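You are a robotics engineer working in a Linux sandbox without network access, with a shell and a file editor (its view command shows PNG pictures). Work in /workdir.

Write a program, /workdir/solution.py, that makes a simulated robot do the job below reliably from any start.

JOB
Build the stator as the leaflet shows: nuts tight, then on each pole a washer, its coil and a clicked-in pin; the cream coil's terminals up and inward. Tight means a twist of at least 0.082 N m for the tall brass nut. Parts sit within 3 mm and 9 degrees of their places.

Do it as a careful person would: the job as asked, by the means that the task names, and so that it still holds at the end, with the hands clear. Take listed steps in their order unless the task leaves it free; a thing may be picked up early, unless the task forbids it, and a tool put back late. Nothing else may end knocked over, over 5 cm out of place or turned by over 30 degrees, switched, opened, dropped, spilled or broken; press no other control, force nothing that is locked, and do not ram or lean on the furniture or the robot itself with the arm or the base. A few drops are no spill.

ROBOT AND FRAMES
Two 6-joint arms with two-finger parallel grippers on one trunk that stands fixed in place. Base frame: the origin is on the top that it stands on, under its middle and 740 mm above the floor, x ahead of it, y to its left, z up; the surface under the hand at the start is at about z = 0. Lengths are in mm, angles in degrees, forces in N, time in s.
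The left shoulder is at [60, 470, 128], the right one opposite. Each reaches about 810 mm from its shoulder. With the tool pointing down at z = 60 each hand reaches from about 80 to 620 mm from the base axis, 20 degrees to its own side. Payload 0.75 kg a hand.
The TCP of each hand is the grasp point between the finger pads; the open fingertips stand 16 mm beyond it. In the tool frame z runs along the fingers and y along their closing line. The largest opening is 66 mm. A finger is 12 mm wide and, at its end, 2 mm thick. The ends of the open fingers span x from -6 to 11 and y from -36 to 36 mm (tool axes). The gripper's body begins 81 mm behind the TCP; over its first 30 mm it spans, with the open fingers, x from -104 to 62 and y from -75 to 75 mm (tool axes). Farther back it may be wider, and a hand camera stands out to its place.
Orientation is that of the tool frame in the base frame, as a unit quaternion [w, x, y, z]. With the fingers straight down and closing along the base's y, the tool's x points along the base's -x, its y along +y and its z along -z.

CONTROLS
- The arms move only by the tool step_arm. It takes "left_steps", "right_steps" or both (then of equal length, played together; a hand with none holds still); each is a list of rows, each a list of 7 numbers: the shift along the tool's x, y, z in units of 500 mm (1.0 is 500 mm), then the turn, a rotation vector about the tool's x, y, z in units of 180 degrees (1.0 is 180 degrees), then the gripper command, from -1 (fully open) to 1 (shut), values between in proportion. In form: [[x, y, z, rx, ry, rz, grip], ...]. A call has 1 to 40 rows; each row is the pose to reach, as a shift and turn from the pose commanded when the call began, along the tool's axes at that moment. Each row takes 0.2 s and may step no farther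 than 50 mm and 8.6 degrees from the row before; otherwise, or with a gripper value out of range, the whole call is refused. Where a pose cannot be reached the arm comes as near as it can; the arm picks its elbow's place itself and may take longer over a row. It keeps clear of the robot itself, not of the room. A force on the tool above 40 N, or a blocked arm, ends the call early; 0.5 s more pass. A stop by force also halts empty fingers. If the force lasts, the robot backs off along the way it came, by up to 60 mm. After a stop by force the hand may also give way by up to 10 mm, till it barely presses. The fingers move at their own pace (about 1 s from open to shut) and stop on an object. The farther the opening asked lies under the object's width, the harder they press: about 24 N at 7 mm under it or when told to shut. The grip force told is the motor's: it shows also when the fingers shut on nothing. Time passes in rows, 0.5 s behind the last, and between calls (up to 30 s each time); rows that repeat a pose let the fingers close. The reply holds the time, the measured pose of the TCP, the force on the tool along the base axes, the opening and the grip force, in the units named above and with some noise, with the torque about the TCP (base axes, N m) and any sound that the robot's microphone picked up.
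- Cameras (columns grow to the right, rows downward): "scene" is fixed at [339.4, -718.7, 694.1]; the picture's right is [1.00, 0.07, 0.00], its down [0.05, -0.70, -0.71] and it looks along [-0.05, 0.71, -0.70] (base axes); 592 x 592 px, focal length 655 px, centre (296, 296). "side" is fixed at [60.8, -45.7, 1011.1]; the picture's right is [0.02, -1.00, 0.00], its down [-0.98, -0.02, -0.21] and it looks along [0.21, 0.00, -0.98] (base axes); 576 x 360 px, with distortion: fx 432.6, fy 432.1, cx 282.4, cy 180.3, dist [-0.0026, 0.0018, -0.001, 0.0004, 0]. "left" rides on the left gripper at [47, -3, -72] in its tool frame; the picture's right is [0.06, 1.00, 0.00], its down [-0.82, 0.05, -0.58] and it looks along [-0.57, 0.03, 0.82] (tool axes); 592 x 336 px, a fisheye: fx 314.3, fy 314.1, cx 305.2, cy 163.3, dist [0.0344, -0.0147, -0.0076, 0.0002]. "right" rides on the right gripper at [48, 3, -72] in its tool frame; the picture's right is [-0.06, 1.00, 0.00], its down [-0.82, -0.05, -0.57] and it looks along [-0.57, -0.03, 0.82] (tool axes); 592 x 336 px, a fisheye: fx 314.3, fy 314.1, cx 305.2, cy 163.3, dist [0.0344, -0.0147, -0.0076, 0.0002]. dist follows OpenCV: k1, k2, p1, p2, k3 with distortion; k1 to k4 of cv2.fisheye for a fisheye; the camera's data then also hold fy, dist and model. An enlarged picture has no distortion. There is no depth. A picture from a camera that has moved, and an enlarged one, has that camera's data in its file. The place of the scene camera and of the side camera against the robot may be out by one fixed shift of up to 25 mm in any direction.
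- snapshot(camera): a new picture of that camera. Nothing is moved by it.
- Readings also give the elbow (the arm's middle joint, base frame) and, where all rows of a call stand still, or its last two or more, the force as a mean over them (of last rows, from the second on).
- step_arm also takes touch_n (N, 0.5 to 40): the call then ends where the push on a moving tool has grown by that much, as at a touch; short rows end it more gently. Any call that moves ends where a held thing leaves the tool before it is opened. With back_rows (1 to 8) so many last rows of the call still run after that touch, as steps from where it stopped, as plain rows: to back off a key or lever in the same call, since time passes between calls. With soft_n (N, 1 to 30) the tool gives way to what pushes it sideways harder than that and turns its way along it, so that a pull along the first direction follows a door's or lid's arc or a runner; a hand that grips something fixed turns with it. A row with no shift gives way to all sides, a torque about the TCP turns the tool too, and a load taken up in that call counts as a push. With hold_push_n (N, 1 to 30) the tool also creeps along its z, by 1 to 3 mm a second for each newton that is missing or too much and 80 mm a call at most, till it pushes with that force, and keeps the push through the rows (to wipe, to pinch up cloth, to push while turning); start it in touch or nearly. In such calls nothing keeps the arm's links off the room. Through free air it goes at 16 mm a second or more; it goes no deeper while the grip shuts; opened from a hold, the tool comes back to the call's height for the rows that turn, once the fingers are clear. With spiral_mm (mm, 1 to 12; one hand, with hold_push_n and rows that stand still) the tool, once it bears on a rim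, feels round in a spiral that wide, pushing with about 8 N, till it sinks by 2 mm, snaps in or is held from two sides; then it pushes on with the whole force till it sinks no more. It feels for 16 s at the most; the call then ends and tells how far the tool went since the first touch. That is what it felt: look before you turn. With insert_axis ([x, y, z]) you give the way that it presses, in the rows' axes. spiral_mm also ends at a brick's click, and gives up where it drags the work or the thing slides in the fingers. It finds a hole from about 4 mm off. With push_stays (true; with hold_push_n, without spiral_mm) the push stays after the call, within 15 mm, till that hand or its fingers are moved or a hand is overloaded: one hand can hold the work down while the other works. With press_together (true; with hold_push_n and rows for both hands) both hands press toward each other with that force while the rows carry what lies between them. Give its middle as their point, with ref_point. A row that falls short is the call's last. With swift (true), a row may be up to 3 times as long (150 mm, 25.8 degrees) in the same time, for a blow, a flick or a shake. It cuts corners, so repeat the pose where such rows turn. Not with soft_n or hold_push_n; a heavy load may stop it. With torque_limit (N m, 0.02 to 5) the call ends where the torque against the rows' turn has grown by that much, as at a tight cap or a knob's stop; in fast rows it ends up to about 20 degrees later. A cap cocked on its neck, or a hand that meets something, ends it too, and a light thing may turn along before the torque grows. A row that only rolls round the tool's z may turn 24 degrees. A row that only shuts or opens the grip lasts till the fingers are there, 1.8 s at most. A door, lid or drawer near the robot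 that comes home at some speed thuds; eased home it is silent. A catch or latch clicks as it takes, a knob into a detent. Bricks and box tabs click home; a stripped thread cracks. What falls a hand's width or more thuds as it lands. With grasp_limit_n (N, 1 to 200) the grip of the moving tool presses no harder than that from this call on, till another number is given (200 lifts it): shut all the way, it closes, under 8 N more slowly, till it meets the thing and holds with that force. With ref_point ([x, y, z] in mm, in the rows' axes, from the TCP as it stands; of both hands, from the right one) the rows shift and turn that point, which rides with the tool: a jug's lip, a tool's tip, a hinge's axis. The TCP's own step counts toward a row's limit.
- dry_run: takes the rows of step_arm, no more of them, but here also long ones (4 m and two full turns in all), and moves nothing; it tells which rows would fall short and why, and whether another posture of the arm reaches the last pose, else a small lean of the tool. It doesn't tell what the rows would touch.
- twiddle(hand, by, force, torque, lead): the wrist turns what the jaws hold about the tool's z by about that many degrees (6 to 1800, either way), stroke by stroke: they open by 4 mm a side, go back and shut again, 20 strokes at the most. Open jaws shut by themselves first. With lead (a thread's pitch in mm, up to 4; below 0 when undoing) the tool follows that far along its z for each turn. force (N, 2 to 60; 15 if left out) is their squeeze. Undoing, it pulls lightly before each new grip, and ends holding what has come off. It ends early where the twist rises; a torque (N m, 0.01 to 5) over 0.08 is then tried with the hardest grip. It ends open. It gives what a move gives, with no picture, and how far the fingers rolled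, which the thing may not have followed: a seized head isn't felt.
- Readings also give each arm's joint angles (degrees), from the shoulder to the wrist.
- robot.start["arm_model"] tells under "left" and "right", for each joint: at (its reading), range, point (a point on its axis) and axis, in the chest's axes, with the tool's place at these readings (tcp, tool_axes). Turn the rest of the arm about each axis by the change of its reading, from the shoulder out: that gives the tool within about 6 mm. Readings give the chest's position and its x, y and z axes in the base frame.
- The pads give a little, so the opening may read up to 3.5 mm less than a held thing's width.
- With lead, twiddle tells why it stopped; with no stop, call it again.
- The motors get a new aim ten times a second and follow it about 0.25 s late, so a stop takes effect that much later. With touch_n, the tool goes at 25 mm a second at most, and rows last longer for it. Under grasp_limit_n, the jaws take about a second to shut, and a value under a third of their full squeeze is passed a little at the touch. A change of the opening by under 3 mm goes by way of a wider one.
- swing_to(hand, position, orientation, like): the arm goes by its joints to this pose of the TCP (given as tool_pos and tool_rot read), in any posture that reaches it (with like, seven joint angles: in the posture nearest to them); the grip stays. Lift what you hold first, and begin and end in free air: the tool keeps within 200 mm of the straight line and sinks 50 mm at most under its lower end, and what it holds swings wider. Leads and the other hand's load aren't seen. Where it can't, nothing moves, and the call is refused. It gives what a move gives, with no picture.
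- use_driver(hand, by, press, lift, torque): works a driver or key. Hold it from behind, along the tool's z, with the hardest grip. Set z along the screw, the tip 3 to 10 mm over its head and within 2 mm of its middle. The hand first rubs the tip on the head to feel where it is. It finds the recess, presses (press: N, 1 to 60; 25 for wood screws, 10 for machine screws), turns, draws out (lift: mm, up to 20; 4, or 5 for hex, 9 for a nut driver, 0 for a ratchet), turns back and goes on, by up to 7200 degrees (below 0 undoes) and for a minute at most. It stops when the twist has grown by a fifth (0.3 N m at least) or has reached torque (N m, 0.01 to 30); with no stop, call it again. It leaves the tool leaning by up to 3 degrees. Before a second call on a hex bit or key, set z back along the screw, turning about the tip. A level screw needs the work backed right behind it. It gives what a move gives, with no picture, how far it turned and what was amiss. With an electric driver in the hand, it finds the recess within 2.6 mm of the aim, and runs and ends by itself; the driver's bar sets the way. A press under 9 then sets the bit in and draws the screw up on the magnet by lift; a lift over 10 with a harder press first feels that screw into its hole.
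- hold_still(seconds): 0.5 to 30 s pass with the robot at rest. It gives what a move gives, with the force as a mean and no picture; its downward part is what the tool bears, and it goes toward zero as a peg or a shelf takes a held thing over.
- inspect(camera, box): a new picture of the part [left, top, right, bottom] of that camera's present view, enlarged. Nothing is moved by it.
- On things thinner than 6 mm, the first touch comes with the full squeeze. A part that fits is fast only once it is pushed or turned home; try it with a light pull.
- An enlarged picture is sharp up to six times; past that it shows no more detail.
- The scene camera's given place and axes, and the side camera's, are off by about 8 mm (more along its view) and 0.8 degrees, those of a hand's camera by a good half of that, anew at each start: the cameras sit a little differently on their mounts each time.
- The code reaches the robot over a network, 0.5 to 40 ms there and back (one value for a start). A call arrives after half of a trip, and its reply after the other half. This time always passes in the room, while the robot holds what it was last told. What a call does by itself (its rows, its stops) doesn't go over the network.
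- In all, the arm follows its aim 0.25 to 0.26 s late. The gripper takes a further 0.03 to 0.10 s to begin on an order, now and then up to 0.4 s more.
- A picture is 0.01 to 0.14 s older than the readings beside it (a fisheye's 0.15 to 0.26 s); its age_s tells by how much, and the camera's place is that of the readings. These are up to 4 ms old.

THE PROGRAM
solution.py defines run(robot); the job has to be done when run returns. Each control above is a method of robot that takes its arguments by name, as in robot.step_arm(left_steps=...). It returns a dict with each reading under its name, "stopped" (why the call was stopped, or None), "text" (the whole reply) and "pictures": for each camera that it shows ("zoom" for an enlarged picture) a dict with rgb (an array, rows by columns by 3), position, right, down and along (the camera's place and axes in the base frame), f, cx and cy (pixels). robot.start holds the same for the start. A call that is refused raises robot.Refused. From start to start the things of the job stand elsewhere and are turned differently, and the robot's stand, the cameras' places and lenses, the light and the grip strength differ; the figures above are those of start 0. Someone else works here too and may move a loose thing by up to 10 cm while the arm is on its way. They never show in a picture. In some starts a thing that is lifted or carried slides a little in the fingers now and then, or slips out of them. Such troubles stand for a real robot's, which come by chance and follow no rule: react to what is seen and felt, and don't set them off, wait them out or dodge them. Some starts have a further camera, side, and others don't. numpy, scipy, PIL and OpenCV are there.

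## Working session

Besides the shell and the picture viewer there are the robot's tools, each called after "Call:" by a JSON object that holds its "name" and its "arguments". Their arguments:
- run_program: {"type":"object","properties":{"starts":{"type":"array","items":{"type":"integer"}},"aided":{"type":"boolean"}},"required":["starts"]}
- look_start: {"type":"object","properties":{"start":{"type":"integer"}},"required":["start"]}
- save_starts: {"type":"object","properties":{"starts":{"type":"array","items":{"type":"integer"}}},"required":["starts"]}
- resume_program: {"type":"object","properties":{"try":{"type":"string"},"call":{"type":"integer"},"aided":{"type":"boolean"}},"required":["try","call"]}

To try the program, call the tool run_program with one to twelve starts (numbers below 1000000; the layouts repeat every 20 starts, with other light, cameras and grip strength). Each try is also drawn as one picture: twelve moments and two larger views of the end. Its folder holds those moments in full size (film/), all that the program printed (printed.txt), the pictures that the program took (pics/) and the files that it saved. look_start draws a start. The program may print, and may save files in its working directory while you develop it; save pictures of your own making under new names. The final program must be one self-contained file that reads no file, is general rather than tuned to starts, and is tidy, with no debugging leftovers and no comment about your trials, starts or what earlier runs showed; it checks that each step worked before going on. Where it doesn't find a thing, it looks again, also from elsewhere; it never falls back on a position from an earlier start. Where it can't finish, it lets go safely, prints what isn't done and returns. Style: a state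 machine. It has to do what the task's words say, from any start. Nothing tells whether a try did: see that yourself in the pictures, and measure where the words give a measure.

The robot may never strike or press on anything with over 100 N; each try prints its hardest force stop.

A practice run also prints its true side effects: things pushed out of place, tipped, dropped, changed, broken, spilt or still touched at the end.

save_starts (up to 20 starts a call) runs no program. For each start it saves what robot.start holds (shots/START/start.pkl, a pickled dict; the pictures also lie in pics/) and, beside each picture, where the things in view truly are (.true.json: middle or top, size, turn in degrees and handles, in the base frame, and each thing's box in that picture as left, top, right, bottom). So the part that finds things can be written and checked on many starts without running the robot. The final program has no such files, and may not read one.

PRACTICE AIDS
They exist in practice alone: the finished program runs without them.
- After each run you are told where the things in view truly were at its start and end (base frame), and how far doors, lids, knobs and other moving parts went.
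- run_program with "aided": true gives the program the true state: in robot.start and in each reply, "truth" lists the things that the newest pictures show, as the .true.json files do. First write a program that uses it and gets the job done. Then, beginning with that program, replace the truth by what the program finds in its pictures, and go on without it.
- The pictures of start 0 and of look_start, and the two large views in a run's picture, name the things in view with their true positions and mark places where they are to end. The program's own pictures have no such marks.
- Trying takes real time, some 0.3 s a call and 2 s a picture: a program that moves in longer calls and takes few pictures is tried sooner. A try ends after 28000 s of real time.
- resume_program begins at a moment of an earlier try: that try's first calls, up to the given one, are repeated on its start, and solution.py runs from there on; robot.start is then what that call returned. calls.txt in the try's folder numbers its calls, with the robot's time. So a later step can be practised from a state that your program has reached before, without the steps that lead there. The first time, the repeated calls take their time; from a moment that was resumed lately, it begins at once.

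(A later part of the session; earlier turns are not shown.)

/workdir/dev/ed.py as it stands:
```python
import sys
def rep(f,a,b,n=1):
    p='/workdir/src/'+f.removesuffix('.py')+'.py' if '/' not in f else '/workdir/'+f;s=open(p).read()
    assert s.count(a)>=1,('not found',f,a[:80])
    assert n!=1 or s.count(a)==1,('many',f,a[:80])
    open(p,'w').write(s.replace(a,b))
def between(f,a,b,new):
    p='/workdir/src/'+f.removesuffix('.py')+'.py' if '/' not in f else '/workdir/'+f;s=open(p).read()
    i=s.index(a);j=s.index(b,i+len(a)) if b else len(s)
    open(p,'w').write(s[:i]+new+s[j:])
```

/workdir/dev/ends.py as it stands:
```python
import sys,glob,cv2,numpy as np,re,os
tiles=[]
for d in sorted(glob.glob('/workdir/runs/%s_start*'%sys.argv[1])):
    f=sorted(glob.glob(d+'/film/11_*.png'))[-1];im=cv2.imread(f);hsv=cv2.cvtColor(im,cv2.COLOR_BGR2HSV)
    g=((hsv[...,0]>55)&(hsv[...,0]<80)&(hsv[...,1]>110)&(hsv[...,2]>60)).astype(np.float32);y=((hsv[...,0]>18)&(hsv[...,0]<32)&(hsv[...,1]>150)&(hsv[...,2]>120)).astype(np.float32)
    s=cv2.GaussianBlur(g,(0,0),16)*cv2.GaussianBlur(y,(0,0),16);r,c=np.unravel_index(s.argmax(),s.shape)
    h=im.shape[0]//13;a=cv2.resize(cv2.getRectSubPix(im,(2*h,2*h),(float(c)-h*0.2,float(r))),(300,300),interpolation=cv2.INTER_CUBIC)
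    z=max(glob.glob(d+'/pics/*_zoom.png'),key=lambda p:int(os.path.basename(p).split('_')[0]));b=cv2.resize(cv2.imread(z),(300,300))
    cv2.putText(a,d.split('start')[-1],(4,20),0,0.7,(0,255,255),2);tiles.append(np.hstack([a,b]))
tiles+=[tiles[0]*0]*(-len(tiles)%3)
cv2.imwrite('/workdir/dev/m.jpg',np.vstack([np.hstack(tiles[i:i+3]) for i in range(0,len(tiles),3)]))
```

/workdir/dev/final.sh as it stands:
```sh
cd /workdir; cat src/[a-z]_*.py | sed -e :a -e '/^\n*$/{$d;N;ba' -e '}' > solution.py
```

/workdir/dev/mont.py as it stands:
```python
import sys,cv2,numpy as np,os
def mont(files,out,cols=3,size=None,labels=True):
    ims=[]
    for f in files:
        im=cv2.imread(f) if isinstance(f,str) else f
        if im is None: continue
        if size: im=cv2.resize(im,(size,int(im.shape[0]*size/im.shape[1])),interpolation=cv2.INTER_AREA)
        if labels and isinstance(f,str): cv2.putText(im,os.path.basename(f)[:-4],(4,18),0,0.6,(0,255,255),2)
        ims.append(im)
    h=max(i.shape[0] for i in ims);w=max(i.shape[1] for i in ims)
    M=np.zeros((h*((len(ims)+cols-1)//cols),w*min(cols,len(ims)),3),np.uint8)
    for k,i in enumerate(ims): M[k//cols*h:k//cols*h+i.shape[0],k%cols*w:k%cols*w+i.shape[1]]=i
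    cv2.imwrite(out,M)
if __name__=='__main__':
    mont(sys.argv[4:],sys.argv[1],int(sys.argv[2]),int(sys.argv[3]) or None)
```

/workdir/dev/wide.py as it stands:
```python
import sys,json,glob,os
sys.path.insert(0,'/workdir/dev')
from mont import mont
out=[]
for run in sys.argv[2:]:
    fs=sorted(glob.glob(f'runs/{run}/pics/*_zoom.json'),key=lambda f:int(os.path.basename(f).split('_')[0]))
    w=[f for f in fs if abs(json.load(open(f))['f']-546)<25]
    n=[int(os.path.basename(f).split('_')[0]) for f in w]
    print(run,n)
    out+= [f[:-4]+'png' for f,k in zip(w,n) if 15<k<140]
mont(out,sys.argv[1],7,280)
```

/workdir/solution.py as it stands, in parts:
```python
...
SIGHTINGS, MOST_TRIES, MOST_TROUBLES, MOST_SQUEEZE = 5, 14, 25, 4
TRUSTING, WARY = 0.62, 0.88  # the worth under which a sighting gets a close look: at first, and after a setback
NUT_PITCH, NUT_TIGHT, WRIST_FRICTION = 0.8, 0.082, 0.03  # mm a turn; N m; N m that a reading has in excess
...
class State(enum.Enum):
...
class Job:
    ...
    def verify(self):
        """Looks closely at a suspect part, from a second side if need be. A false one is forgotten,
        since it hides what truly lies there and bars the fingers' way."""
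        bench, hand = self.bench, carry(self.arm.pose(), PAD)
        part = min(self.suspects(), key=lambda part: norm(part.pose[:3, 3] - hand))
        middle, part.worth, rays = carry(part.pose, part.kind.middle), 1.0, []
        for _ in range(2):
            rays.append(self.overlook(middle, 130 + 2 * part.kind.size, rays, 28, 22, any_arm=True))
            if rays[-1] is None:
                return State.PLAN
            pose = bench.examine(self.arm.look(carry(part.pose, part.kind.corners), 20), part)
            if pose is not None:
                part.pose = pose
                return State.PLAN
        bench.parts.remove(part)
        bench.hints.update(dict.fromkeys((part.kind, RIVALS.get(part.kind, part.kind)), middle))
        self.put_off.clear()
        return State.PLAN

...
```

```bash
cd /workdir; for s in 83 91 110; do echo "== $s"; grep -v "sight\|CALIB\|PLAN\|VERIFY" runs/050_start$s/log.txt | sed -e 's/\[[^]]*\] (/(/' | cut -c1-130; done
```

```text
== 83
#27 t72 cpu6 SURVEY 
   discover green coil (341,83,15|1.0) (163,-169,15|1.0) 
   discover copper coil (244,64,15|1.0) (80,45,15|1.0) 
   discover washer (284,-225,19|1.0) (275,-289,18|1.0) (287,-193,19|1.0) (278,-258,18|1.0) (268,-320,18|1.0) 
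   discover cream coil (220,-16,14|1.0) 
   discover nut (257,-145,6|1.0) MISSING
   discover pin (552,-222,11|1.0) (138,-51,11|1.0) (404,54,11|-1.0) (410,-372,11|-1.0) (340,-373,11|1.0) 
   discover core (295,204,8|1.0) 
   discover pickup (593,-322,-0|1.0) 
   examine v54 q0.80 n324/4 (162,-170,14.5) up 0.00 0.00 1.00
   KEPT green coil [ 163. -169.   15.] 0.79 [ 162. -170.   14.]
   examine v56 q0.72 n132/1 (290,-195,18.2) up -0.00 -0.03 1.00
   KEPT washer [ 287. -193.   19.] 0.74 [ 290. -195.   18.]
   examine v58 q0.90 n130/1 (278,-257,18.1) up 0.01 0.01 1.00
   KEPT washer [ 278. -258.   18.] 0.71 [ 278. -257.   18.]
   examine v60 q0.92 n132/1 (275,-289,18.5) up 0.01 0.00 1.00
   KEPT washer [ 275. -289.   18.] 0.76 [ 275. -289.   18.]
   examine v62 q0.91 n141/1 (269,-320,18.7) up 0.01 -0.00 1.00
   KEPT washer [ 268. -320.   18.] 0.63 [ 269. -320.   19.]
   examine v64 q0.87 n281/1 (340,-374,11.1) up -0.00 0.00 1.00
   KEPT pin [ 340. -373.   11.] 0.64 [ 340. -374.   11.]
   examine v66 q0.85 n284/2 (411,-372,11.1) up 0.00 -0.00 1.00
   KEPT pin [ 410. -372.   11.] 0.70 [ 411. -372.   11.]
   examine v68 q0.88 n277/1 (552,-222,10.9) up -0.00 0.00 1.00
   KEPT pin [ 552. -222.   11.] 0.77 [ 552. -222.   11.]
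   examine v70 q0.89 n379/1 (592,-323,0.1) up 0.01 0.00 1.00
   KEPT pickup [ 593. -322.   -0.] 0.70 [ 592. -323.    0.]
   examine v72 q0.40 n132/9 None None
   examine v74 q0.44 n134/9 None None
   REMOVED pin [404.  54.  11.] 0.74
   examine v77 q0.83 n362/1 (343,84,15.8) up 0.00 0.00 1.00
   KEPT green coil [341.  83.  15.] 0.82 [343.  84.  16.]
   examine v79 q0.89 n460/1 (245,66,15.2) up -0.00 0.01 1.00
   KEPT copper coil [244.  64.  15.] 0.78 [245.  66.  15.]
   examine v81 q0.71 n376/2 (221,-16,12.8) up -0.01 -0.01 1.00
   KEPT cream coil [220. -16.  14.] 0.84 [221. -16.  13.]
   examine v83 q0.83 n277/1 (140,-50,9.8) up -0.00 0.00 1.00
   KEPT pin [138. -51.  11.] 0.77 [140. -50.  10.]
   examine v85 q0.89 n483/1 (81,48,14.7) up -0.00 0.03 1.00
   KEPT copper coil [80. 45. 15.] 0.67 [81. 48. 15.]
#85 t205 cpu70 SEARCH 
   likeliest nut 87 0.77 [403.99  54.96   6.07]
   examine v88 q0.97 n231/1 (404,55,6.7) up -0.01 -0.02 1.00
#88 t210 cpu71 SEARCH 
   likeliest pin 90 0.00 0
   likeliest pin 92 0.00 0
   likeliest pin 94 0.00 0
   likeliest pin 96 0.00 0
   likeliest pin 98 0.00 0
   likeliest pin 100 0.00 0
   likeliest pin 102 0.00 0
   likeliest pin 105 0.00 0
   likeliest pin 107 0.00 0
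   likeliest pin 109 0.00 0
   likeliest pin 112 0.00 0
   likeliest pin 115 0.00 0
   likeliest pin 117 0.00 0
   likeliest pin 119 0.70 [ 466.84 -387.99   10.77]
   examine v120 q0.95 n203/2 (467,-388,11.3) up -0.00 -0.01 1.00
END #120 t264 rss282 
== 91
#27 t70 cpu5 SURVEY 
   discover green coil (146,-4,15|1.0) (169,-149,15|1.0) 
   discover copper coil (221,94,15|1.0) (195,-224,28|1.0) 
   discover washer (210,-346,18|1.0) (185,-254,18|1.0) (177,-223,18|1.0) (203,-315,19|1.0) (202,-281,18|1.0) 
   discover cream coil (203,-78,14|1.0) 
   discover nut (103,-279,6|1.0) (94,-66,6|1.0) 
   discover pin (388,-218,11|1.0) (400,-356,11|1.0) (203,-183,11|1.0) (541,-370,11|1.0) (477,-255,11|1.0) 
   discover core (295,253,7|1.0) 
   discover pickup (406,-51,-0|1.0) 
   examine v57 q0.68 n308/9 None None
   examine v59 q0.48 n385/9 None None
   REMOVED copper coil [ 195. -224.   28.] 0.56
   examine v61 q0.84 n137/1 (175,-222,18.3) up 0.01 -0.00 1.00
   KEPT washer [ 177. -223.   18.] 0.85 [ 175. -222.   18.]
   examine v63 q0.93 n134/1 (193,-284,19.1) up 0.00 -0.01 1.00
   KEPT washer [ 202. -281.   18.] 0.66 [ 193. -284.   19.]
   examine v65 q0.94 n128/1 (202,-315,18.5) up -0.00 -0.00 1.00
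   KEPT washer [ 203. -315.   19.] 0.72 [ 202. -315.   18.]
   examine v67 q0.95 n275/1 (204,-182,10.8) up 0.00 0.01 1.00
   KEPT pin [ 203. -183.   11.] 0.75 [ 204. -182.   11.]
   examine v69 q0.83 n424/1 (169,-149,14.2) up 0.01 0.01 1.00
   KEPT green coil [ 169. -149.   15.] 0.78 [ 169. -149.   14.]
   examine v71 q0.73 n376/2 (202,-78,12.3) up -0.00 -0.01 1.00
   KEPT cream coil [203. -78.  14.] 0.78 [202. -78.  12.]
   examine v73 q0.92 n357/1 (146,-3,14.5) up 0.00 -0.00 1.00
   KEPT green coil [146.  -4.  15.] 0.83 [146.  -3.  15.]
   examine v75 q0.89 n290/1 (93,-66,6.1) up 0.00 0.00 1.00
   KEPT nut [ 94. -66.   6.] 0.77 [ 93. -66.   6.]
   examine v77 q0.96 n291/1 (102,-279,6.6) up -0.00 -0.00 1.00
   KEPT nut [ 103. -279.    6.] 0.79 [ 102. -279.    7.]
   examine v79 q0.13 n242/9 None None
   examine v81 q0.12 n231/9 None None
   REMOVED pin [ 388. -218.   11.] 0.77
   examine v83 q0.85 n280/1 (479,-256,12.0) up 0.00 -0.00 1.00
   KEPT pin [ 477. -255.   11.] 0.73 [ 479. -256.   12.]
   examine v85 q0.87 n278/1 (401,-357,11.7) up -0.00 -0.00 1.00
   KEPT pin [ 400. -356.   11.] 0.76 [ 401. -357.   12.]
   examine v87 q0.82 n278/1 (541,-371,11.4) up -0.00 0.00 1.00
   KEPT pin [ 541. -370.   11.] 0.74 [ 541. -371.   11.]
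   examine v89 q0.86 n383/1 (405,-52,-0.2) up 0.01 -0.00 1.00
   KEPT pickup [406. -51.  -0.] 0.81 [405. -52.  -0.]
   examine v93 q0.94 n482/1 (221,95,15.6) up -0.00 0.02 1.00
   KEPT copper coil [221.  94.  15.] 0.61 [221.  95.  16.]
#93 t214 cpu70 SEARCH 
   likeliest copper coil 96 0.34 [ 189.52 -275.85   27.91]
   examine v97 q0.55 n334/9 None None
   likeliest copper coil 99 0.00 0
   likeliest copper coil 101 0.00 0
   likeliest copper coil 103 0.00 0
   likeliest copper coil 105 0.32 [ 185.08 -268.85   22.45]
   examine v106 q0.49 n200/9 None None
   likeliest copper coil 108 0.49 [ 203.27 -297.37   22.6 ]
   examine v109 q0.50 n228/9 None None
   likeliest copper coil 111 0.34 [ 188.27 -275.88   27.75]
   examine v112 q0.55 n383/9 None None
   likeliest copper coil 114 0.18 [ 403.69 -468.98   15.23]
   examine v115 q0.55 n263/9 None None
   likeliest copper coil 117 0.00 0
   likeliest copper coil 119 0.00 0
   likeliest copper coil 121 0.83 [293.66 122.57  14.52]
   examine v122 q0.90 n461/1 (294,122,14.4) up 0.00 0.00 1.00
#122 t266 cpu88 SEARCH 
   likeliest pin 124 0.66 [ 400.46 -309.17   10.37]
   examine v125 q0.76 n246/1 (401,-308,9.9) up -0.00 0.02 -1.00
END #125 t270 rss297 
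== 110
#26 t74 cpu5 SURVEY 
   discover green coil (215,1,15|1.0) (383,216,14|1.0) 
   discover copper coil (180,-89,15|1.0) (128,-34,15|1.0) 
   discover washer (182,-181,19|1.0) (202,-156,18|1.0) (158,-243,18|1.0) (174,-215,18|1.0) (147,-273,18|1.0) 
   discover cream coil (393,5,15|1.0) 
   discover nut (192,-45,6|1.0) (431,-170,6|1.0) 
   discover pin (436,-56,11|1.0) (423,97,11|-1.0) (406,-130,11|-1.0) (390,-85,11|1.0) (394,76,11|1.0) 
   discover core (54,151,7|1.0) 
   discover pickup (244,-59,6|1.0) 
   examine v54 q0.94 n138/1 (196,-155,18.3) up 0.01 -0.00 1.00
   KEPT washer [ 202. -156.   18.] 0.87 [ 196. -155.   18.]
   examine v56 q0.93 n458/1 (181,-90,14.2) up -0.01 -0.00 1.00
   KEPT copper coil [180. -89.  15.] 0.77 [181. -90.  14.]
   examine v58 q0.86 n479/1 (127,-33,14.6) up -0.00 0.00 1.00
   KEPT copper coil [128. -34.  15.] 0.77 [127. -33.  15.]
   examine v60 q0.91 n253/1 (192,-45,6.1) up 0.00 -0.00 1.00
   KEPT nut [192. -45.   6.] 0.85 [192. -45.   6.]
   examine v62 q0.83 n379/1 (215,2,14.0) up 0.01 -0.00 1.00
   KEPT green coil [215.   1.  15.] 0.83 [215.   2.  14.]
   examine v64 q0.62 n321/8 None None
   examine v66 q0.58 n276/9 None None
   REMOVED pickup [244. -59.   6.] 0.78
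   examine v68 q0.87 n282/1 (391,-86,11.1) up 0.00 -0.00 1.00
   KEPT pin [390. -85.  11.] 0.64 [391. -86.  11.]
   examine v70 q0.85 n286/2 (407,-131,11.3) up -0.00 0.00 1.00
   KEPT pin [ 406. -130.   11.] 0.71 [ 407. -131.   11.]
   examine v72 q0.97 n290/1 (431,-170,7.0) up 0.00 -0.00 1.00
   KEPT nut [ 431. -170.    6.] 0.84 [ 431. -170.    7.]
   examine v74 q0.85 n283/1 (436,-56,11.3) up 0.00 0.00 1.00
   KEPT pin [436. -56.  11.] 0.76 [436. -56.  11.]
   examine v76 q0.79 n439/2 (394,4,14.6) up -0.01 -0.01 1.00
   KEPT cream coil [393.   5.  15.] 0.65 [394.   4.  15.]
   examine v79 q0.69 n263/9 (398,79,5.7) up 0.87 0.50 -0.00
   KEPT pin [394.  76.  11.] 0.62 [398.  79.   6.]
   examine v81 q0.87 n280/2 (422,96,11.4) up 0.00 -0.00 1.00
   KEPT pin [423.  97.  11.] 0.72 [422.  96.  11.]
   examine v83 q0.88 n378/1 (383,216,15.6) up -0.00 -0.00 1.00
   KEPT green coil [383. 216.  14.] 0.83 [383. 216.  16.]
   examine v85 q0.92 n700/5 (54,152,6.7) up 0.00 -0.00 1.00
   KEPT core [ 54. 151.   7.] 0.73 [ 54. 152.   7.]
   examine v88 q0.86 n142/1 (171,-214,18.7) up 0.00 0.00 1.00
   KEPT washer [ 174. -215.   18.] 0.69 [ 171. -214.   19.]
   examine v90 q0.86 n141/1 (159,-243,18.5) up 0.01 0.01 1.00
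   KEPT washer [ 158. -243.   18.] 0.71 [ 159. -243.   19.]
   examine v92 q0.91 n130/1 (146,-272,18.2) up 0.01 0.01 1.00
   KEPT washer [ 147. -273.   18.] 0.56 [ 146. -272.   18.]
#92 t218 cpu60 SEARCH 
   likeliest pickup 94 0.00 0.0
   likeliest pickup 96 0.00 0.0
   likeliest pickup 98 0.00 0.0
   likeliest pickup 100 0.00 0.0
   likeliest pickup 102 0.15 [ 57.85 -16.04   0.03]
   examine v103 q0.35 n330/8 None None
   likeliest pickup 105 0.33 [ 9.6  78.07  6.59]
   examine v106 q0.51 n356/8 None None
   likeliest pickup 110 0.00 [40.01 17.28 -0.12]
   examine v111 q0.41 n347/8 None None
   likeliest pickup 113 0.00 [42.82  1.89  0.2 ]
   examine v114 q0.36 n325/8 None None
   likeliest pickup 116 0.00 0.0
   likeliest pickup 118 0.32 [ 91.5  149.45   6.46]
   examine v119 q0.38 n281/8 None None
   likeliest pickup 121 0.27 [ 91.65 149.1    6.83]
   examine v122 q0.43 n201/8 None None
   likeliest pickup 125 0.00 0.0
   likeliest pickup 127 0.00 [ 254.72 -406.2    -0.01]
   examine v128 q0.61 n337/8 None None
   likeliest pickup 130 0.31 [ 255.6  -473.93    0.69]
   examine v131 q0.50 n342/8 None None
   likeliest pickup 133 0.11 [ 255.12 -478.55    0.14]
   examine v134 q0.60 n330/8 None None
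   likeliest pickup 136 0.04 [473.57 -37.38   6.54]
   examine v137 q0.52 n324/8 None None
   likeliest pickup 139 0.00 0
   likeliest pickup 141 0.00 0.0
   likeliest pickup 144 0.00 0.0
   likeliest pickup 146 0.21 [ 89.71 163.39   6.74]
   examine v147 q0.45 n248/8 None None
   likeliest pickup 150 0.01 [ 549.56 -157.32    6.42]
   examine v151 q0.51 n398/8 None None
   likeliest pickup 153 0.00 0
   likeliest pickup 156 0.17 [633.42 257.06   6.31]
   examine v157 q0.56 n326/8 None None
   likeliest pickup 160 0.00 0.0
   likeliest pickup 162 0.81 [  55.29 -229.83   -0.13]
   examine v163 q0.73 n330/1 (55,-230,-0.8) up 0.01 0.01 1.00
END #163 t382 rss286 
```

```bash
cd /workdir && python - <<'E'
import sys;sys.path.insert(0,'/workdir/dev')
from ed import *
rep('m_job','130 + 2 * part.kind.size','145 + 2 * part.kind.size')
rep('m_job','TRUSTING, WARY = 0.62, 0.88','TRUSTING, WARY = 0.65, 0.88')
E
sh dev/final.sh; awk 'length>120' solution.py; python -m py_compile solution.py && python -c "import solution;print(solution.State.VERIFY)"; cp solution.py dev/final_051.py; rm -rf src_051; cp -r src src_051; diff dev/final_049.py solution.py; python dev/ends.py 049; cp dev/m.jpg dev/ends049.jpg
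```

```text
State.VERIFY
1186c1186,1187
<     """snug: a nut that bears, or a pin that has clicked; fast: nothing more is needed to make it stay."""
---
>     """worth: how sure its sighting was, and 1 once it has been seen from close by;
>     snug: a nut that bears, or a pin that has clicked; fast: nothing more is needed to make it stay."""
1188,1189c1189,1190
<     def __init__(self, kind, pose):
<         self.kind, self.pose, self.seat = kind, pose, None
---
>     def __init__(self, kind, pose, worth=1.0):
>         self.kind, self.pose, self.worth, self.seat = kind, pose, worth, None
1286a1288,1289
> WASHER_FACES = np.vstack([carry(SIDEWAYS @ shift(z=x), np.pad(share * oblong(17.55, 13.45, 4.24), ((0, 0), (0, 1))))
>                           for share, x in ((1, 0), (0.8, WASHER_T / 2), (0.8, -WASHER_T / 2))])
1377a1381,1386
> def red_share(view, pose):
>     """How much of a washer at this pose is red in the picture; copper and wood are more yellow than that."""
>     red, green, blue = colours_at(view, WASHER.shape, pose, WASHER_FACES).T
>     return np.sum((red > 1.2 * green) & (green - blue < 0.4 * (red - green))) / max(len(red), 1)
> 
> 
1600c1609
<                 self.add(Part(kind, pose))
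---
>                 self.add(Part(kind, pose, worth))
1623a1633,1634
>         if kind is WASHER and red_share(view, fit.pose) < 0.25:
>             return None
1833a1845
> TRUSTING, WARY = 0.65, 0.88  # the worth under which a sighting gets a close look: at first, and after a setback
1843a1856
>     VERIFY = "verify"
1865c1878
<         self.missing, self.put_off, self.squeeze = None, set(), 0
---
>         self.missing, self.put_off, self.squeeze, self.scrutiny = None, set(), 0, TRUSTING
1999a2013,2016
>     def suspects(self):
>         """Loose parts that are known only by a weak sighting."""
>         return [part for part in self.bench.parts if part.seat is None and part.worth < self.scrutiny]
> 
2011c2028,2029
<         If that is of no use, it may be some other thing, and the search goes on elsewhere."""
---
>         If that is of no use, they or it may be other things than they seem, and the search goes on elsewhere."""
>         self.scrutiny = WARY if self.squeeze else self.scrutiny
2097a2116,2117
>         if self.suspects():
>             return State.VERIFY
2121a2142,2160
>     def verify(self):
>         """Looks closely at a suspect part, from a second side if need be. A false one is forgotten,
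>         since it hides what truly lies there and bars the fingers' way."""
>         bench, hand = self.bench, carry(self.arm.pose(), PAD)
>         part = min(self.suspects(), key=lambda part: norm(part.pose[:3, 3] - hand))
>         middle, part.worth, rays = carry(part.pose, part.kind.middle), 1.0, []
>         for _ in range(2):
>             rays.append(self.overlook(middle, 145 + 2 * part.kind.size, rays, 28, 22, any_arm=True))
>             if rays[-1] is None:
>                 return State.PLAN
>             pose = bench.examine(self.arm.look(carry(part.pose, part.kind.corners), 20), part)
>             if pose is not None:
>                 part.pose = pose
>                 return State.PLAN
>         bench.parts.remove(part)
>         bench.hints.update(dict.fromkeys((part.kind, RIVALS.get(part.kind, part.kind)), middle))
>         self.put_off.clear()
>         return State.PLAN
> 
2145a2185
>         self.scrutiny = WARY
2164c2204
<         moved, part.pose = gap(part.pose, pose), pose
---
>         moved, part.pose, part.worth = gap(part.pose, pose), pose, 1.0
```

Call:
{"name": "run_program", "arguments": {"starts": [103,111,93,95,96,97,98,100,101,104], "aided": false}}

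```text
start 103: the program ran to its end; ended at 1858 s after 1157 calls; force stops 0; side effects: none; picture: runs/051_start103/film.png
truly, at the start (base frame, mm): five-pole core middle [289.0, 210.0, 6.0], turned -125.0 degrees; red pole washer middle [289.0, -191.0, 19.0], turned -98.0 degrees; cream source coil middle [218.0, -13.0, 18.0], turned -4.0 degrees; red pole washer middle [285.0, -222.0, 19.0], turned -98.0 degrees; copper lighting coil middle [242.0, 68.0, 15.0], turned 43.0 degrees; red pole washer middle [281.0, -254.0, 19.0], turned -98.0 degrees; green charging coil middle [164.0, -168.0, 15.0], turned -85.0 degrees; red pole washer middle [276.0, -286.0, 19.0], turned -98.0 degrees; green charging coil middle [340.0, 87.0, 15.0], turned -70.0 degrees; red pole washer middle [272.0, -318.0, 19.0], turned -98.0 degrees; copper lighting coil middle [81.0, 47.0, 15.0], turned -154.0 degrees; black pickup middle [594.0, -317.0, 14.0], turned -54.0 degrees; tall brass nut middle [258.0, -143.0, 6.0], turned 80.0 degrees; tall brass nut middle [403.0, 60.0, 6.0], turned -35.0 degrees; yellow locking pin middle [554.0, -217.0, 11.0], turned 79.0 degrees; yellow locking pin middle [470.0, -383.0, 11.0], turned -21.0 degrees
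truly, at the end (base frame, mm): five-pole core middle [345.0, -50.0, 48.0], turned -90.0 degrees; red pole washer middle [340.0, -23.0, 47.0], turned -72.0 degrees; cream source coil middle [311.0, -49.0, 51.0], turned 179.0 degrees; red pole washer middle [372.0, -34.0, 47.0], turned 35.0 degrees; copper lighting coil middle [337.0, -13.0, 47.0], turned 108.0 degrees; red pole washer middle [340.0, -78.0, 47.0], turned -108.0 degrees; green charging coil middle [381.0, -28.0, 47.0], turned -145.0 degrees; red pole washer middle [320.0, -49.0, 47.0], turned -1.0 degrees; green charging coil middle [379.0, -74.0, 47.0], turned -37.0 degrees; red pole washer middle [372.0, -67.0, 47.0], turned 143.0 degrees; copper lighting coil middle [336.0, -87.0, 47.0], turned 72.0 degrees; black pickup middle [410.0, -50.0, 40.0], turned 90.0 degrees; tall brass nut middle [355.0, -71.0, 60.0], turned 58.0 degrees; tall brass nut middle [355.0, -30.0, 60.0], turned -79.0 degrees; yellow locking pin middle [331.0, -103.0, 54.0], turned 27.0 degrees; yellow locking pin middle [393.0, -83.0, 54.0], turned 9.0 degrees
The stator is built.

start 111: the program ran to its end; ended at 1762 s after 1069 calls; force stops 0; side effects: none; picture: runs/051_start111/film.png
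truly, at the start (base frame, mm): five-pole core middle [292.0, 253.0, 6.0], turned -67.0 degrees; red pole washer middle [175.0, -220.0, 19.0], turned -74.0 degrees; cream source coil middle [202.0, -77.0, 18.0], turned 53.0 degrees; red pole washer middle [184.0, -251.0, 19.0], turned -74.0 degrees; copper lighting coil middle [294.0, 124.0, 15.0], turned 91.0 degrees; red pole washer middle [193.0, -282.0, 19.0], turned -74.0 degrees; green charging coil middle [168.0, -146.0, 15.0], turned -97.0 degrees; red pole washer middle [201.0, -312.0, 19.0], turned -74.0 degrees; green charging coil middle [146.0, 0.0, 15.0], turned -39.0 degrees; red pole washer middle [210.0, -343.0, 19.0], turned -74.0 degrees; copper lighting coil middle [221.0, 96.0, 15.0], turned 4.0 degrees; black pickup middle [407.0, -51.0, 14.0], turned -18.0 degrees; tall brass nut middle [93.0, -63.0, 6.0], turned -50.0 degrees; tall brass nut middle [101.0, -276.0, 6.0], turned 38.0 degrees; yellow locking pin middle [541.0, -371.0, 11.0], turned -96.0 degrees; yellow locking pin middle [401.0, -356.0, 11.0], turned -67.0 degrees
truly, at the end (base frame, mm): five-pole core middle [294.0, -50.0, 48.0], turned -90.0 degrees; red pole washer middle [322.0, -66.0, 47.0], turned -36.0 degrees; cream source coil middle [260.0, -49.0, 51.0], turned 180.0 degrees; red pole washer middle [289.0, -77.0, 47.0], turned -108.0 degrees; copper lighting coil middle [285.0, -13.0, 47.0], turned 108.0 degrees; red pole washer middle [289.0, -22.0, 47.0], turned 108.0 degrees; green charging coil middle [330.0, -73.0, 47.0], turned -36.0 degrees; red pole washer middle [269.0, -50.0, 47.0], turned 0.0 degrees; green charging coil middle [330.0, -27.0, 47.0], turned -144.0 degrees; red pole washer middle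 [322.0, -32.0, 47.0], turned 36.0 degrees; copper lighting coil middle [286.0, -87.0, 47.0], turned 72.0 degrees; black pickup middle [360.0, -50.0, 40.0], turned 91.0 degrees; tall brass nut middle [305.0, -71.0, 60.0], turned 27.0 degrees; tall brass nut middle [305.0, -30.0, 60.0], turned -20.0 degrees; yellow locking pin middle [242.0, -50.0, 54.0], turned 115.0 degrees; yellow locking pin middle [280.0, -103.0, 54.0], turned -142.0 degrees
The stator is built.

start 93: the program ran to its end; ended at 1757 s after 1057 calls; force stops 0; side effects: none; picture: runs/051_start93/film.png
truly, at the start (base frame, mm): five-pole core middle [348.0, 294.0, 6.0], turned 52.0 degrees; red pole washer middle [246.0, -187.0, 19.0], turned -101.0 degrees; cream source coil middle [134.0, 174.0, 18.0], turned -138.0 degrees; red pole washer middle [240.0, -218.0, 19.0], turned -101.0 degrees; copper lighting coil middle [188.0, 0.0, 15.0], turned -72.0 degrees; red pole washer middle [234.0, -250.0, 19.0], turned -101.0 degrees; green charging coil middle [374.0, 157.0, 15.0], turned -133.0 degrees; red pole washer middle [228.0, -281.0, 19.0], turned -101.0 degrees; green charging coil middle [421.0, 72.0, 15.0], turned 127.0 degrees; red pole washer middle [221.0, -313.0, 19.0], turned -101.0 degrees; copper lighting coil middle [268.0, 167.0, 15.0], turned -2.0 degrees; black pickup middle [116.0, -134.0, 14.0], turned 178.0 degrees; tall brass nut middle [435.0, -276.0, 6.0], turned -12.0 degrees; tall brass nut middle [450.0, -350.0, 6.0], turned 124.0 degrees; yellow locking pin middle [322.0, 137.0, 11.0], turned 4.0 degrees; yellow locking pin middle [446.0, -1.0, 11.0], turned -8.0 degrees
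truly, at the end (base frame, mm): five-pole core middle [295.0, 0.0, 48.0], turned -91.0 degrees; red pole washer middle [288.0, -27.0, 47.0], turned -109.0 degrees; cream source coil middle [260.0, 1.0, 51.0], turned 179.0 degrees; red pole washer middle [289.0, 27.0, 47.0], turned -73.0 degrees; copper lighting coil middle [286.0, -37.0, 47.0], turned 71.0 degrees; red pole washer middle [322.0, 17.0, 47.0], turned -145.0 degrees; green charging coil middle [330.0, -23.0, 47.0], turned 143.0 degrees; red pole washer middle [269.0, 0.0, 47.0], turned -1.0 degrees; green charging coil middle [330.0, 22.0, 47.0], turned 35.0 degrees; red pole washer middle [321.0, -18.0, 47.0], turned -37.0 degrees; copper lighting coil middle [288.0, 37.0, 47.0], turned 107.0 degrees; black pickup middle [360.0, 0.0, 40.0], turned 90.0 degrees; tall brass nut middle [305.0, -21.0, 60.0], turned -119.0 degrees; tall brass nut middle [305.0, 20.0, 60.0], turned -90.0 degrees; yellow locking pin middle [243.0, 1.0, 54.0], turned -172.0 degrees; yellow locking pin middle [282.0, 53.0, 54.0], turned -16.0 degrees
The stator is built.

start 95: the program ran to its end; ended at 1841 s after 1067 calls; force stops 0; side effects: none; picture: runs/051_start95/film.png
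truly, at the start (base frame, mm): five-pole core middle [398.0, 273.0, 6.0], turned 171.0 degrees; red pole washer middle [241.0, -149.0, 19.0], turned -95.0 degrees; cream source coil middle [67.0, -120.0, 18.0], turned -142.0 degrees; red pole washer middle [238.0, -181.0, 19.0], turned -95.0 degrees; copper lighting coil middle [151.0, -2.0, 15.0], turned -62.0 degrees; red pole washer middle [235.0, -213.0, 19.0], turned -95.0 degrees; green charging coil middle [137.0, -83.0, 15.0], turned 153.0 degrees; red pole washer middle [232.0, -245.0, 19.0], turned -95.0 degrees; green charging coil middle [162.0, 241.0, 15.0], turned 2.0 degrees; red pole washer middle [229.0, -277.0, 19.0], turned -95.0 degrees; copper lighting coil middle [258.0, 310.0, 15.0], turned 81.0 degrees; black pickup middle [223.0, -91.0, 14.0], turned -172.0 degrees; tall brass nut middle [164.0, -210.0, 6.0], turned -144.0 degrees; tall brass nut middle [488.0, -355.0, 6.0], turned -106.0 degrees; yellow locking pin middle [377.0, 121.0, 11.0], turned -44.0 degrees; yellow locking pin middle [217.0, 103.0, 11.0], turned -163.0 degrees
truly, at the end (base frame, mm): five-pole core middle [295.0, 0.0, 48.0], turned -90.0 degrees; red pole washer middle [321.0, -18.0, 47.0], turned -36.0 degrees; cream source coil middle [260.0, 0.0, 51.0], turned -180.0 degrees; red pole washer middle [269.0, 0.0, 47.0], turned -180.0 degrees; copper lighting coil middle [286.0, -37.0, 47.0], turned -108.0 degrees; red pole washer middle [289.0, -28.0, 47.0], turned -108.0 degrees; green charging coil middle [330.0, -24.0, 47.0], turned -36.0 degrees; red pole washer middle [322.0, 16.0, 47.0], turned 36.0 degrees; green charging coil middle [330.0, 22.0, 47.0], turned 36.0 degrees; red pole washer middle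 [290.0, 27.0, 47.0], turned 108.0 degrees; copper lighting coil middle [286.0, 37.0, 47.0], turned 108.0 degrees; black pickup middle [360.0, 0.0, 40.0], turned -90.0 degrees; tall brass nut middle [305.0, 20.0, 60.0], turned 146.0 degrees; tall brass nut middle [305.0, -21.0, 60.0], turned 67.0 degrees; yellow locking pin middle [281.0, 53.0, 54.0], turned -131.0 degrees; yellow locking pin middle [343.0, 33.0, 54.0], turned -7.0 degrees
The stator is built.

start 96: the program ran to its end; ended at 1729 s after 1042 calls; force stops 0; side effects: none; picture: runs/051_start96/film.png
truly, at the start (base frame, mm): five-pole core middle [410.0, 202.0, 6.0], turned 107.0 degrees; red pole washer middle [231.0, -265.0, 19.0], turned -103.0 degrees; cream source coil middle [156.0, 198.0, 18.0], turned 40.0 degrees; red pole washer middle [224.0, -296.0, 19.0], turned -103.0 degrees; copper lighting coil middle [420.0, -49.0, 15.0], turned 83.0 degrees; red pole washer middle [217.0, -327.0, 19.0], turned -103.0 degrees; green charging coil middle [121.0, -104.0, 15.0], turned -19.0 degrees; red pole washer middle [209.0, -359.0, 19.0], turned -103.0 degrees; green charging coil middle [431.0, -138.0, 15.0], turned 84.0 degrees; red pole washer middle [202.0, -390.0, 19.0], turned -103.0 degrees; copper lighting coil middle [268.0, 63.0, 15.0], turned 51.0 degrees; black pickup middle [407.0, -246.0, 14.0], turned 137.0 degrees; tall brass nut middle [185.0, -36.0, 6.0], turned -110.0 degrees; tall brass nut middle [399.0, -99.0, 6.0], turned -143.0 degrees; yellow locking pin middle [426.0, 37.0, 11.0], turned -54.0 degrees; yellow locking pin middle [345.0, -209.0, 11.0], turned 121.0 degrees
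truly, at the end (base frame, mm): five-pole core middle [295.0, -100.0, 48.0], turned -90.0 degrees; red pole washer middle [322.0, -116.0, 47.0], turned -36.0 degrees; cream source coil middle [260.0, -99.0, 51.0], turned -180.0 degrees; red pole washer middle [290.0, -127.0, 47.0], turned -108.0 degrees; copper lighting coil middle [286.0, -137.0, 47.0], turned 72.0 degrees; red pole washer middle [288.0, -73.0, 47.0], turned -72.0 degrees; green charging coil middle [329.0, -123.0, 47.0], turned 144.0 degrees; red pole washer middle [322.0, -83.0, 47.0], turned 36.0 degrees; green charging coil middle [329.0, -76.0, 47.0], turned -144.0 degrees; red pole washer middle [269.0, -99.0, 47.0], turned 0.0 degrees; copper lighting coil middle [286.0, -63.0, 47.0], turned 108.0 degrees; black pickup middle [360.0, -100.0, 40.0], turned -90.0 degrees; tall brass nut middle [305.0, -121.0, 60.0], turned 15.0 degrees; tall brass nut middle [305.0, -80.0, 60.0], turned -78.0 degrees; yellow locking pin middle [343.0, -67.0, 54.0], turned 104.0 degrees; yellow locking pin middle [281.0, -153.0, 54.0], turned 40.0 degrees
The stator is built.

start 97: the program ran to its end; ended at 1823 s after 1127 calls; force stops 0; side effects: none; picture: runs/051_start97/film.png
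truly, at the start (base frame, mm): five-pole core middle [434.0, 213.0, 6.0], turned 106.0 degrees; red pole washer middle [251.0, -231.0, 19.0], turned -91.0 degrees; cream source coil middle [299.0, 110.0, 18.0], turned -86.0 degrees; red pole washer middle [250.0, -263.0, 19.0], turned -91.0 degrees; copper lighting coil middle [445.0, 77.0, 15.0], turned -85.0 degrees; red pole washer middle [250.0, -295.0, 19.0], turned -91.0 degrees; green charging coil middle [212.0, 213.0, 15.0], turned -138.0 degrees; red pole washer middle [249.0, -327.0, 19.0], turned -91.0 degrees; green charging coil middle [224.0, -93.0, 15.0], turned 150.0 degrees; red pole washer middle [249.0, -359.0, 19.0], turned -91.0 degrees; copper lighting coil middle [439.0, 0.0, 15.0], turned 165.0 degrees; black pickup middle [429.0, -337.0, 14.0], turned 131.0 degrees; tall brass nut middle [121.0, -279.0, 6.0], turned -165.0 degrees; tall brass nut middle [351.0, 105.0, 6.0], turned 70.0 degrees; yellow locking pin middle [187.0, -140.0, 11.0], turned 87.0 degrees; yellow locking pin middle [252.0, 71.0, 11.0], turned 34.0 degrees
truly, at the end (base frame, mm): five-pole core middle [345.0, -50.0, 48.0], turned -91.0 degrees; red pole washer middle [339.0, -23.0, 47.0], turned -73.0 degrees; cream source coil middle [310.0, -50.0, 51.0], turned 179.0 degrees; red pole washer middle [319.0, -50.0, 47.0], turned 179.0 degrees; copper lighting coil middle [337.0, -13.0, 47.0], turned -73.0 degrees; red pole washer middle [372.0, -34.0, 47.0], turned 35.0 degrees; green charging coil middle [381.0, -28.0, 47.0], turned 35.0 degrees; red pole washer middle [371.0, -67.0, 47.0], turned 143.0 degrees; green charging coil middle [379.0, -74.0, 47.0], turned 143.0 degrees; red pole washer middle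 [338.0, -77.0, 47.0], turned 71.0 degrees; copper lighting coil middle [336.0, -87.0, 47.0], turned -109.0 degrees; black pickup middle [410.0, -50.0, 40.0], turned 90.0 degrees; tall brass nut middle [355.0, -71.0, 60.0], turned -104.0 degrees; tall brass nut middle [355.0, -30.0, 60.0], turned -119.0 degrees; yellow locking pin middle [330.0, -103.0, 55.0], turned -38.0 degrees; yellow locking pin middle [393.0, -18.0, 54.0], turned 8.0 degrees
The stator is built.

start 98: the program ran to its end; ended at 1794 s after 1134 calls; force stops 0; side effects: none; picture: runs/051_start98/film.png
truly, at the start (base frame, mm): five-pole core middle [370.0, 247.0, 6.0], turned -83.0 degrees; red pole washer middle [224.0, -198.0, 19.0], turned -95.0 degrees; cream source coil middle [203.0, 111.0, 18.0], turned -171.0 degrees; red pole washer middle [221.0, -230.0, 19.0], turned -95.0 degrees; copper lighting coil middle [100.0, 179.0, 15.0], turned -179.0 degrees; red pole washer middle [218.0, -262.0, 19.0], turned -95.0 degrees; green charging coil middle [209.0, 304.0, 15.0], turned -162.0 degrees; red pole washer middle [216.0, -294.0, 19.0], turned -95.0 degrees; green charging coil middle [381.0, -124.0, 15.0], turned 19.0 degrees; red pole washer middle [213.0, -325.0, 19.0], turned -95.0 degrees; copper lighting coil middle [264.0, 316.0, 15.0], turned -58.0 degrees; black pickup middle [428.0, -125.0, 14.0], turned 71.0 degrees; tall brass nut middle [383.0, 59.0, 6.0], turned 52.0 degrees; tall brass nut middle [445.0, 32.0, 6.0], turned 108.0 degrees; yellow locking pin middle [449.0, -76.0, 11.0], turned 4.0 degrees; yellow locking pin middle [251.0, 119.0, 11.0], turned 64.0 degrees
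truly, at the end (base frame, mm): five-pole core middle [294.0, 0.0, 48.0], turned -91.0 degrees; red pole washer middle [321.0, 17.0, 47.0], turned -145.0 degrees; cream source coil middle [260.0, 1.0, 51.0], turned 179.0 degrees; red pole washer middle [269.0, -1.0, 47.0], turned 179.0 degrees; copper lighting coil middle [284.0, -37.0, 47.0], turned 71.0 degrees; red pole washer middle [290.0, 27.0, 47.0], turned -73.0 degrees; green charging coil middle [329.0, 23.0, 47.0], turned 35.0 degrees; red pole washer middle [321.0, -17.0, 47.0], turned 143.0 degrees; green charging coil middle [329.0, -23.0, 47.0], turned 143.0 degrees; red pole washer middle [289.0, -28.0, 47.0], turned -109.0 degrees; copper lighting coil middle [286.0, 37.0, 47.0], turned -73.0 degrees; black pickup middle [360.0, 0.0, 40.0], turned -90.0 degrees; tall brass nut middle [305.0, 20.0, 60.0], turned 149.0 degrees; tall brass nut middle [305.0, -21.0, 60.0], turned 96.0 degrees; yellow locking pin middle [280.0, -53.0, 54.0], turned 18.0 degrees; yellow locking pin middle [343.0, 31.0, 54.0], turned -35.0 degrees
The stator is built.

start 100: the program ran to its end; ended at 1764 s after 1119 calls; force stops 0; side effects: none; picture: runs/051_start100/film.png
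truly, at the start (base frame, mm): five-pole core middle [424.0, 154.0, 6.0], turned -114.0 degrees; red pole washer middle [288.0, -194.0, 19.0], turned -86.0 degrees; cream source coil middle [180.0, -41.0, 18.0], turned -53.0 degrees; red pole washer middle [290.0, -226.0, 19.0], turned -86.0 degrees; copper lighting coil middle [218.0, 130.0, 15.0], turned 35.0 degrees; red pole washer middle [292.0, -258.0, 19.0], turned -86.0 degrees; green charging coil middle [245.0, 286.0, 15.0], turned 74.0 degrees; red pole washer middle [295.0, -290.0, 19.0], turned -86.0 degrees; green charging coil middle [463.0, 28.0, 15.0], turned 13.0 degrees; red pole washer middle [297.0, -322.0, 19.0], turned -86.0 degrees; copper lighting coil middle [211.0, 29.0, 15.0], turned -79.0 degrees; black pickup middle [78.0, -301.0, 14.0], turned 126.0 degrees; tall brass nut middle [462.0, -31.0, 6.0], turned 74.0 degrees; tall brass nut middle [395.0, -393.0, 6.0], turned 136.0 degrees; yellow locking pin middle [259.0, -71.0, 11.0], turned -61.0 degrees; yellow locking pin middle [272.0, 55.0, 11.0], turned 102.0 degrees
truly, at the end (base frame, mm): five-pole core middle [345.0, -50.0, 48.0], turned -89.0 degrees; red pole washer middle [338.0, -23.0, 47.0], turned -71.0 degrees; cream source coil middle [310.0, -50.0, 51.0], turned -179.0 degrees; red pole washer middle [339.0, -78.0, 47.0], turned -107.0 degrees; copper lighting coil middle [336.0, -13.0, 47.0], turned 109.0 degrees; red pole washer middle [372.0, -67.0, 47.0], turned -35.0 degrees; green charging coil middle [380.0, -27.0, 47.0], turned -143.0 degrees; red pole washer middle [371.0, -33.0, 47.0], turned 37.0 degrees; green charging coil middle [380.0, -72.0, 47.0], turned 145.0 degrees; red pole washer middle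 [319.0, -50.0, 47.0], turned 1.0 degrees; copper lighting coil middle [336.0, -87.0, 47.0], turned -107.0 degrees; black pickup middle [410.0, -51.0, 40.0], turned 90.0 degrees; tall brass nut middle [355.0, -30.0, 60.0], turned -96.0 degrees; tall brass nut middle [355.0, -71.0, 60.0], turned 75.0 degrees; yellow locking pin middle [392.0, -17.0, 54.0], turned 49.0 degrees; yellow locking pin middle [330.0, 2.0, 54.0], turned 106.0 degrees
The stator is built.

start 101: the program ran to its end; ended at 1860 s after 1137 calls; force stops 0; side effects: none; picture: runs/051_start101/film.png
truly, at the start (base frame, mm): five-pole core middle [526.0, 252.0, 6.0], turned 86.0 degrees; red pole washer middle [171.0, -124.0, 19.0], turned -102.0 degrees; cream source coil middle [225.0, 111.0, 18.0], turned -145.0 degrees; red pole washer middle [164.0, -155.0, 19.0], turned -102.0 degrees; copper lighting coil middle [344.0, 147.0, 15.0], turned 92.0 degrees; red pole washer middle [157.0, -187.0, 19.0], turned -102.0 degrees; green charging coil middle [331.0, 189.0, 15.0], turned 86.0 degrees; red pole washer middle [151.0, -218.0, 19.0], turned -102.0 degrees; green charging coil middle [121.0, 294.0, 15.0], turned -23.0 degrees; red pole washer middle [144.0, -249.0, 19.0], turned -102.0 degrees; copper lighting coil middle [451.0, -37.0, 15.0], turned -171.0 degrees; black pickup middle [241.0, -32.0, 14.0], turned -165.0 degrees; tall brass nut middle [316.0, 75.0, 6.0], turned -86.0 degrees; yellow locking pin middle [446.0, -155.0, 11.0], turned 100.0 degrees; yellow locking pin middle [436.0, -106.0, 11.0], turned 110.0 degrees; yellow locking pin middle [254.0, -83.0, 11.0], turned -151.0 degrees
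truly, at the end (base frame, mm): five-pole core middle [344.0, -50.0, 48.0], turned -92.0 degrees; red pole washer middle [340.0, -22.0, 47.0], turned -74.0 degrees; cream source coil middle [310.0, -49.0, 51.0], turned 178.0 degrees; red pole washer middle [338.0, -77.0, 47.0], turned -110.0 degrees; copper lighting coil middle [337.0, -12.0, 47.0], turned -74.0 degrees; red pole washer middle [371.0, -33.0, 47.0], turned -146.0 degrees; green charging coil middle [380.0, -28.0, 47.0], turned -146.0 degrees; red pole washer middle [319.0, -49.0, 47.0], turned 178.0 degrees; green charging coil middle [379.0, -74.0, 47.0], turned 142.0 degrees; red pole washer middle [371.0, -67.0, 47.0], turned -38.0 degrees; copper lighting coil middle [335.0, -87.0, 47.0], turned -109.0 degrees; black pickup middle [410.0, -50.0, 40.0], turned -90.0 degrees; tall brass nut middle [355.0, -30.0, 60.0], turned -38.0 degrees; tall brass nut middle [355.0, -70.0, 60.0], turned 122.0 degrees; yellow locking pin middle [292.0, -49.0, 54.0], turned -85.0 degrees; yellow locking pin middle [329.0, -102.0, 54.0], turned 30.0 degrees
The stator is built.

start 104: the program ran to its end; ended at 1885 s after 1169 calls; force stops 0; side effects: none; picture: runs/051_start104/film.png
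truly, at the start (base frame, mm): five-pole core middle [421.0, 267.0, 6.0], turned 5.0 degrees; red pole washer middle [170.0, -142.0, 19.0], turned -106.0 degrees; cream source coil middle [409.0, 108.0, 18.0], turned -121.0 degrees; red pole washer middle [161.0, -173.0, 19.0], turned -106.0 degrees; copper lighting coil middle [298.0, 261.0, 15.0], turned -171.0 degrees; red pole washer middle [152.0, -204.0, 19.0], turned -106.0 degrees; green charging coil middle [245.0, 131.0, 15.0], turned -136.0 degrees; red pole washer middle [143.0, -234.0, 19.0], turned -106.0 degrees; green charging coil middle [254.0, 38.0, 15.0], turned -157.0 degrees; red pole washer middle [135.0, -265.0, 19.0], turned -106.0 degrees; copper lighting coil middle [130.0, -54.0, 15.0], turned 53.0 degrees; black pickup middle [476.0, -227.0, 14.0], turned 42.0 degrees; tall brass nut middle [462.0, -378.0, 6.0], turned -129.0 degrees; tall brass nut middle [348.0, -368.0, 6.0], turned -164.0 degrees; yellow locking pin middle [440.0, 38.0, 11.0], turned 88.0 degrees; yellow locking pin middle [345.0, 118.0, 11.0], turned -88.0 degrees
truly, at the end (base frame, mm): five-pole core middle [344.0, -50.0, 48.0], turned -90.0 degrees; red pole washer middle [339.0, -23.0, 47.0], turned -72.0 degrees; cream source coil middle [310.0, -50.0, 51.0], turned 179.0 degrees; red pole washer middle [319.0, -50.0, 47.0], turned 180.0 degrees; copper lighting coil middle [336.0, -13.0, 47.0], turned 108.0 degrees; red pole washer middle [371.0, -67.0, 47.0], turned -36.0 degrees; green charging coil middle [379.0, -73.0, 47.0], turned -36.0 degrees; red pole washer middle [340.0, -77.0, 47.0], turned -108.0 degrees; green charging coil middle [379.0, -26.0, 47.0], turned -144.0 degrees; red pole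 washer middle [371.0, -32.0, 47.0], turned -144.0 degrees; copper lighting coil middle [337.0, -87.0, 47.0], turned 72.0 degrees; black pickup middle [410.0, -50.0, 40.0], turned 91.0 degrees; tall brass nut middle [355.0, -30.0, 60.0], turned -13.0 degrees; tall brass nut middle [355.0, -71.0, 60.0], turned 73.0 degrees; yellow locking pin middle [392.0, -17.0, 55.0], turned 5.0 degrees; yellow locking pin middle [330.0, 3.0, 54.0], turned 45.0 degrees
The stator is built.
```

```bash
cd /workdir; cmp solution.py dev/final_051.py && cmp solution.py runs/051_start103/solution.py && echo same; python dev/wide.py dev/m2.jpg $(ls runs | grep ^051_); python dev/ends.py 051; cat dev/slips.py | head -30; for d in runs/051_*; do echo $d; cat $d/printed.txt; done; head -12 solution.py; grep -n "#" solution.py | grep -vi "# ---" | grep -i "start \|trial\|run \|debug" 
```

```text
same
051_start100 [7, 31, 38, 41, 43, 46, 48, 50, 55, 58, 60, 63, 65, 67, 70, 695, 720, 791, 1076, 1095, 1162]
051_start101 [6, 31, 38, 41, 43, 46, 48, 50, 55, 58, 60, 63, 65, 67, 70, 72, 74, 77, 79, 81, 83, 86, 88, 92, 94, 97, 100, 103, 107, 109, 111, 113, 116, 118, 120, 124, 126, 129, 132, 139, 738, 823, 868, 1075, 1179]
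051_start103 [6, 40, 43, 45, 47, 50, 52, 56, 59, 61, 64, 66, 68, 80, 84, 87, 90, 92, 94, 98, 100, 103, 106, 108, 111, 114, 116, 118, 1109]
051_start104 [7, 12, 32, 39, 42, 44, 47, 49, 52, 56, 58, 61, 63, 66, 68, 724, 801]
051_start111 [7, 39, 42, 44, 46, 49, 51, 57, 59, 62, 64, 67, 69, 453, 693, 695, 787, 789, 836, 851, 892, 910, 951, 966, 1026, 1032]
051_start93 [7, 41, 44, 46, 49, 51, 53, 58, 61, 63, 66, 68, 70, 74, 696, 810, 1102]
051_start95 [6, 14, 39, 42, 44, 47, 49, 52, 57, 60, 62, 65, 67, 69, 565, 573, 746]
051_start96 [7, 32, 40, 42, 44, 47, 49, 51, 55, 58, 60, 63, 65, 67, 72, 669, 690, 798]
051_start97 [7, 32, 39, 42, 44, 46, 49, 51, 56, 59, 61, 64, 66, 68, 79, 643, 834, 1119, 1171]
051_start98 [33, 38, 40, 43, 45, 48, 50, 53, 57, 59, 62, 64, 67, 69, 72, 82, 611, 717, 780]
import sys,glob,re,numpy as np
for d in sorted(glob.glob(f'/workdir/runs/{sys.argv[1]}_start*'),key=lambda d:int(d.split('start')[1])):
    out=[]
    for l in open(d+'/log.txt'):
        if m:=re.match(r'#(\d+) t\d+ cpu\d+ ([A-Z_]+) ?(\w*)',l):
            st=m[2]
            if st=='FETCH': k=m[3];n=0
        if m:=re.match(r'   load v(\d+) q(\S+) \S+ \[(.*)\] w (\S+)',l):
            g=np.array(m[3].split(),float);n+=1
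            if float(m[2])<.5 or (np.abs(g[:3]).max()>2 or np.abs(g[3:5]).max()>5 if n==1 else np.abs(g[:3]).max()>.8 or np.abs(g[3:5]).max()>2.5):
                out.append('%s v%s/%d q%s %s'%(k,m[1],n,m[2],' '.join('%.0f'%x if i>2 else '%.1f'%x for i,x in enumerate(g))))
    print(d.split('start')[1],' | '.join(out))
runs/051_start100
The stator is built.
runs/051_start101
The stator is built.
runs/051_start103
The stator is built.
runs/051_start104
The stator is built.
runs/051_start111
The stator is built.
runs/051_start93
The stator is built.
runs/051_start95
The stator is built.
runs/051_start96
The stator is built.
runs/051_start97
The stator is built.
runs/051_start98
The stator is built.
"""Builds the stator with two soft-jointed arms, guided by their hand cameras.

The hands first calibrate themselves on the fixture and survey the bench. Then, step by step of the leaflet,
each part is found by fitting its shape to pictures, gripped, measured in the fingers, lined up with its seat,
pushed or screwed home, and checked by another picture. The state machine is the class Job, at the end.
"""

import copy
import enum
import itertools

import cv2
```

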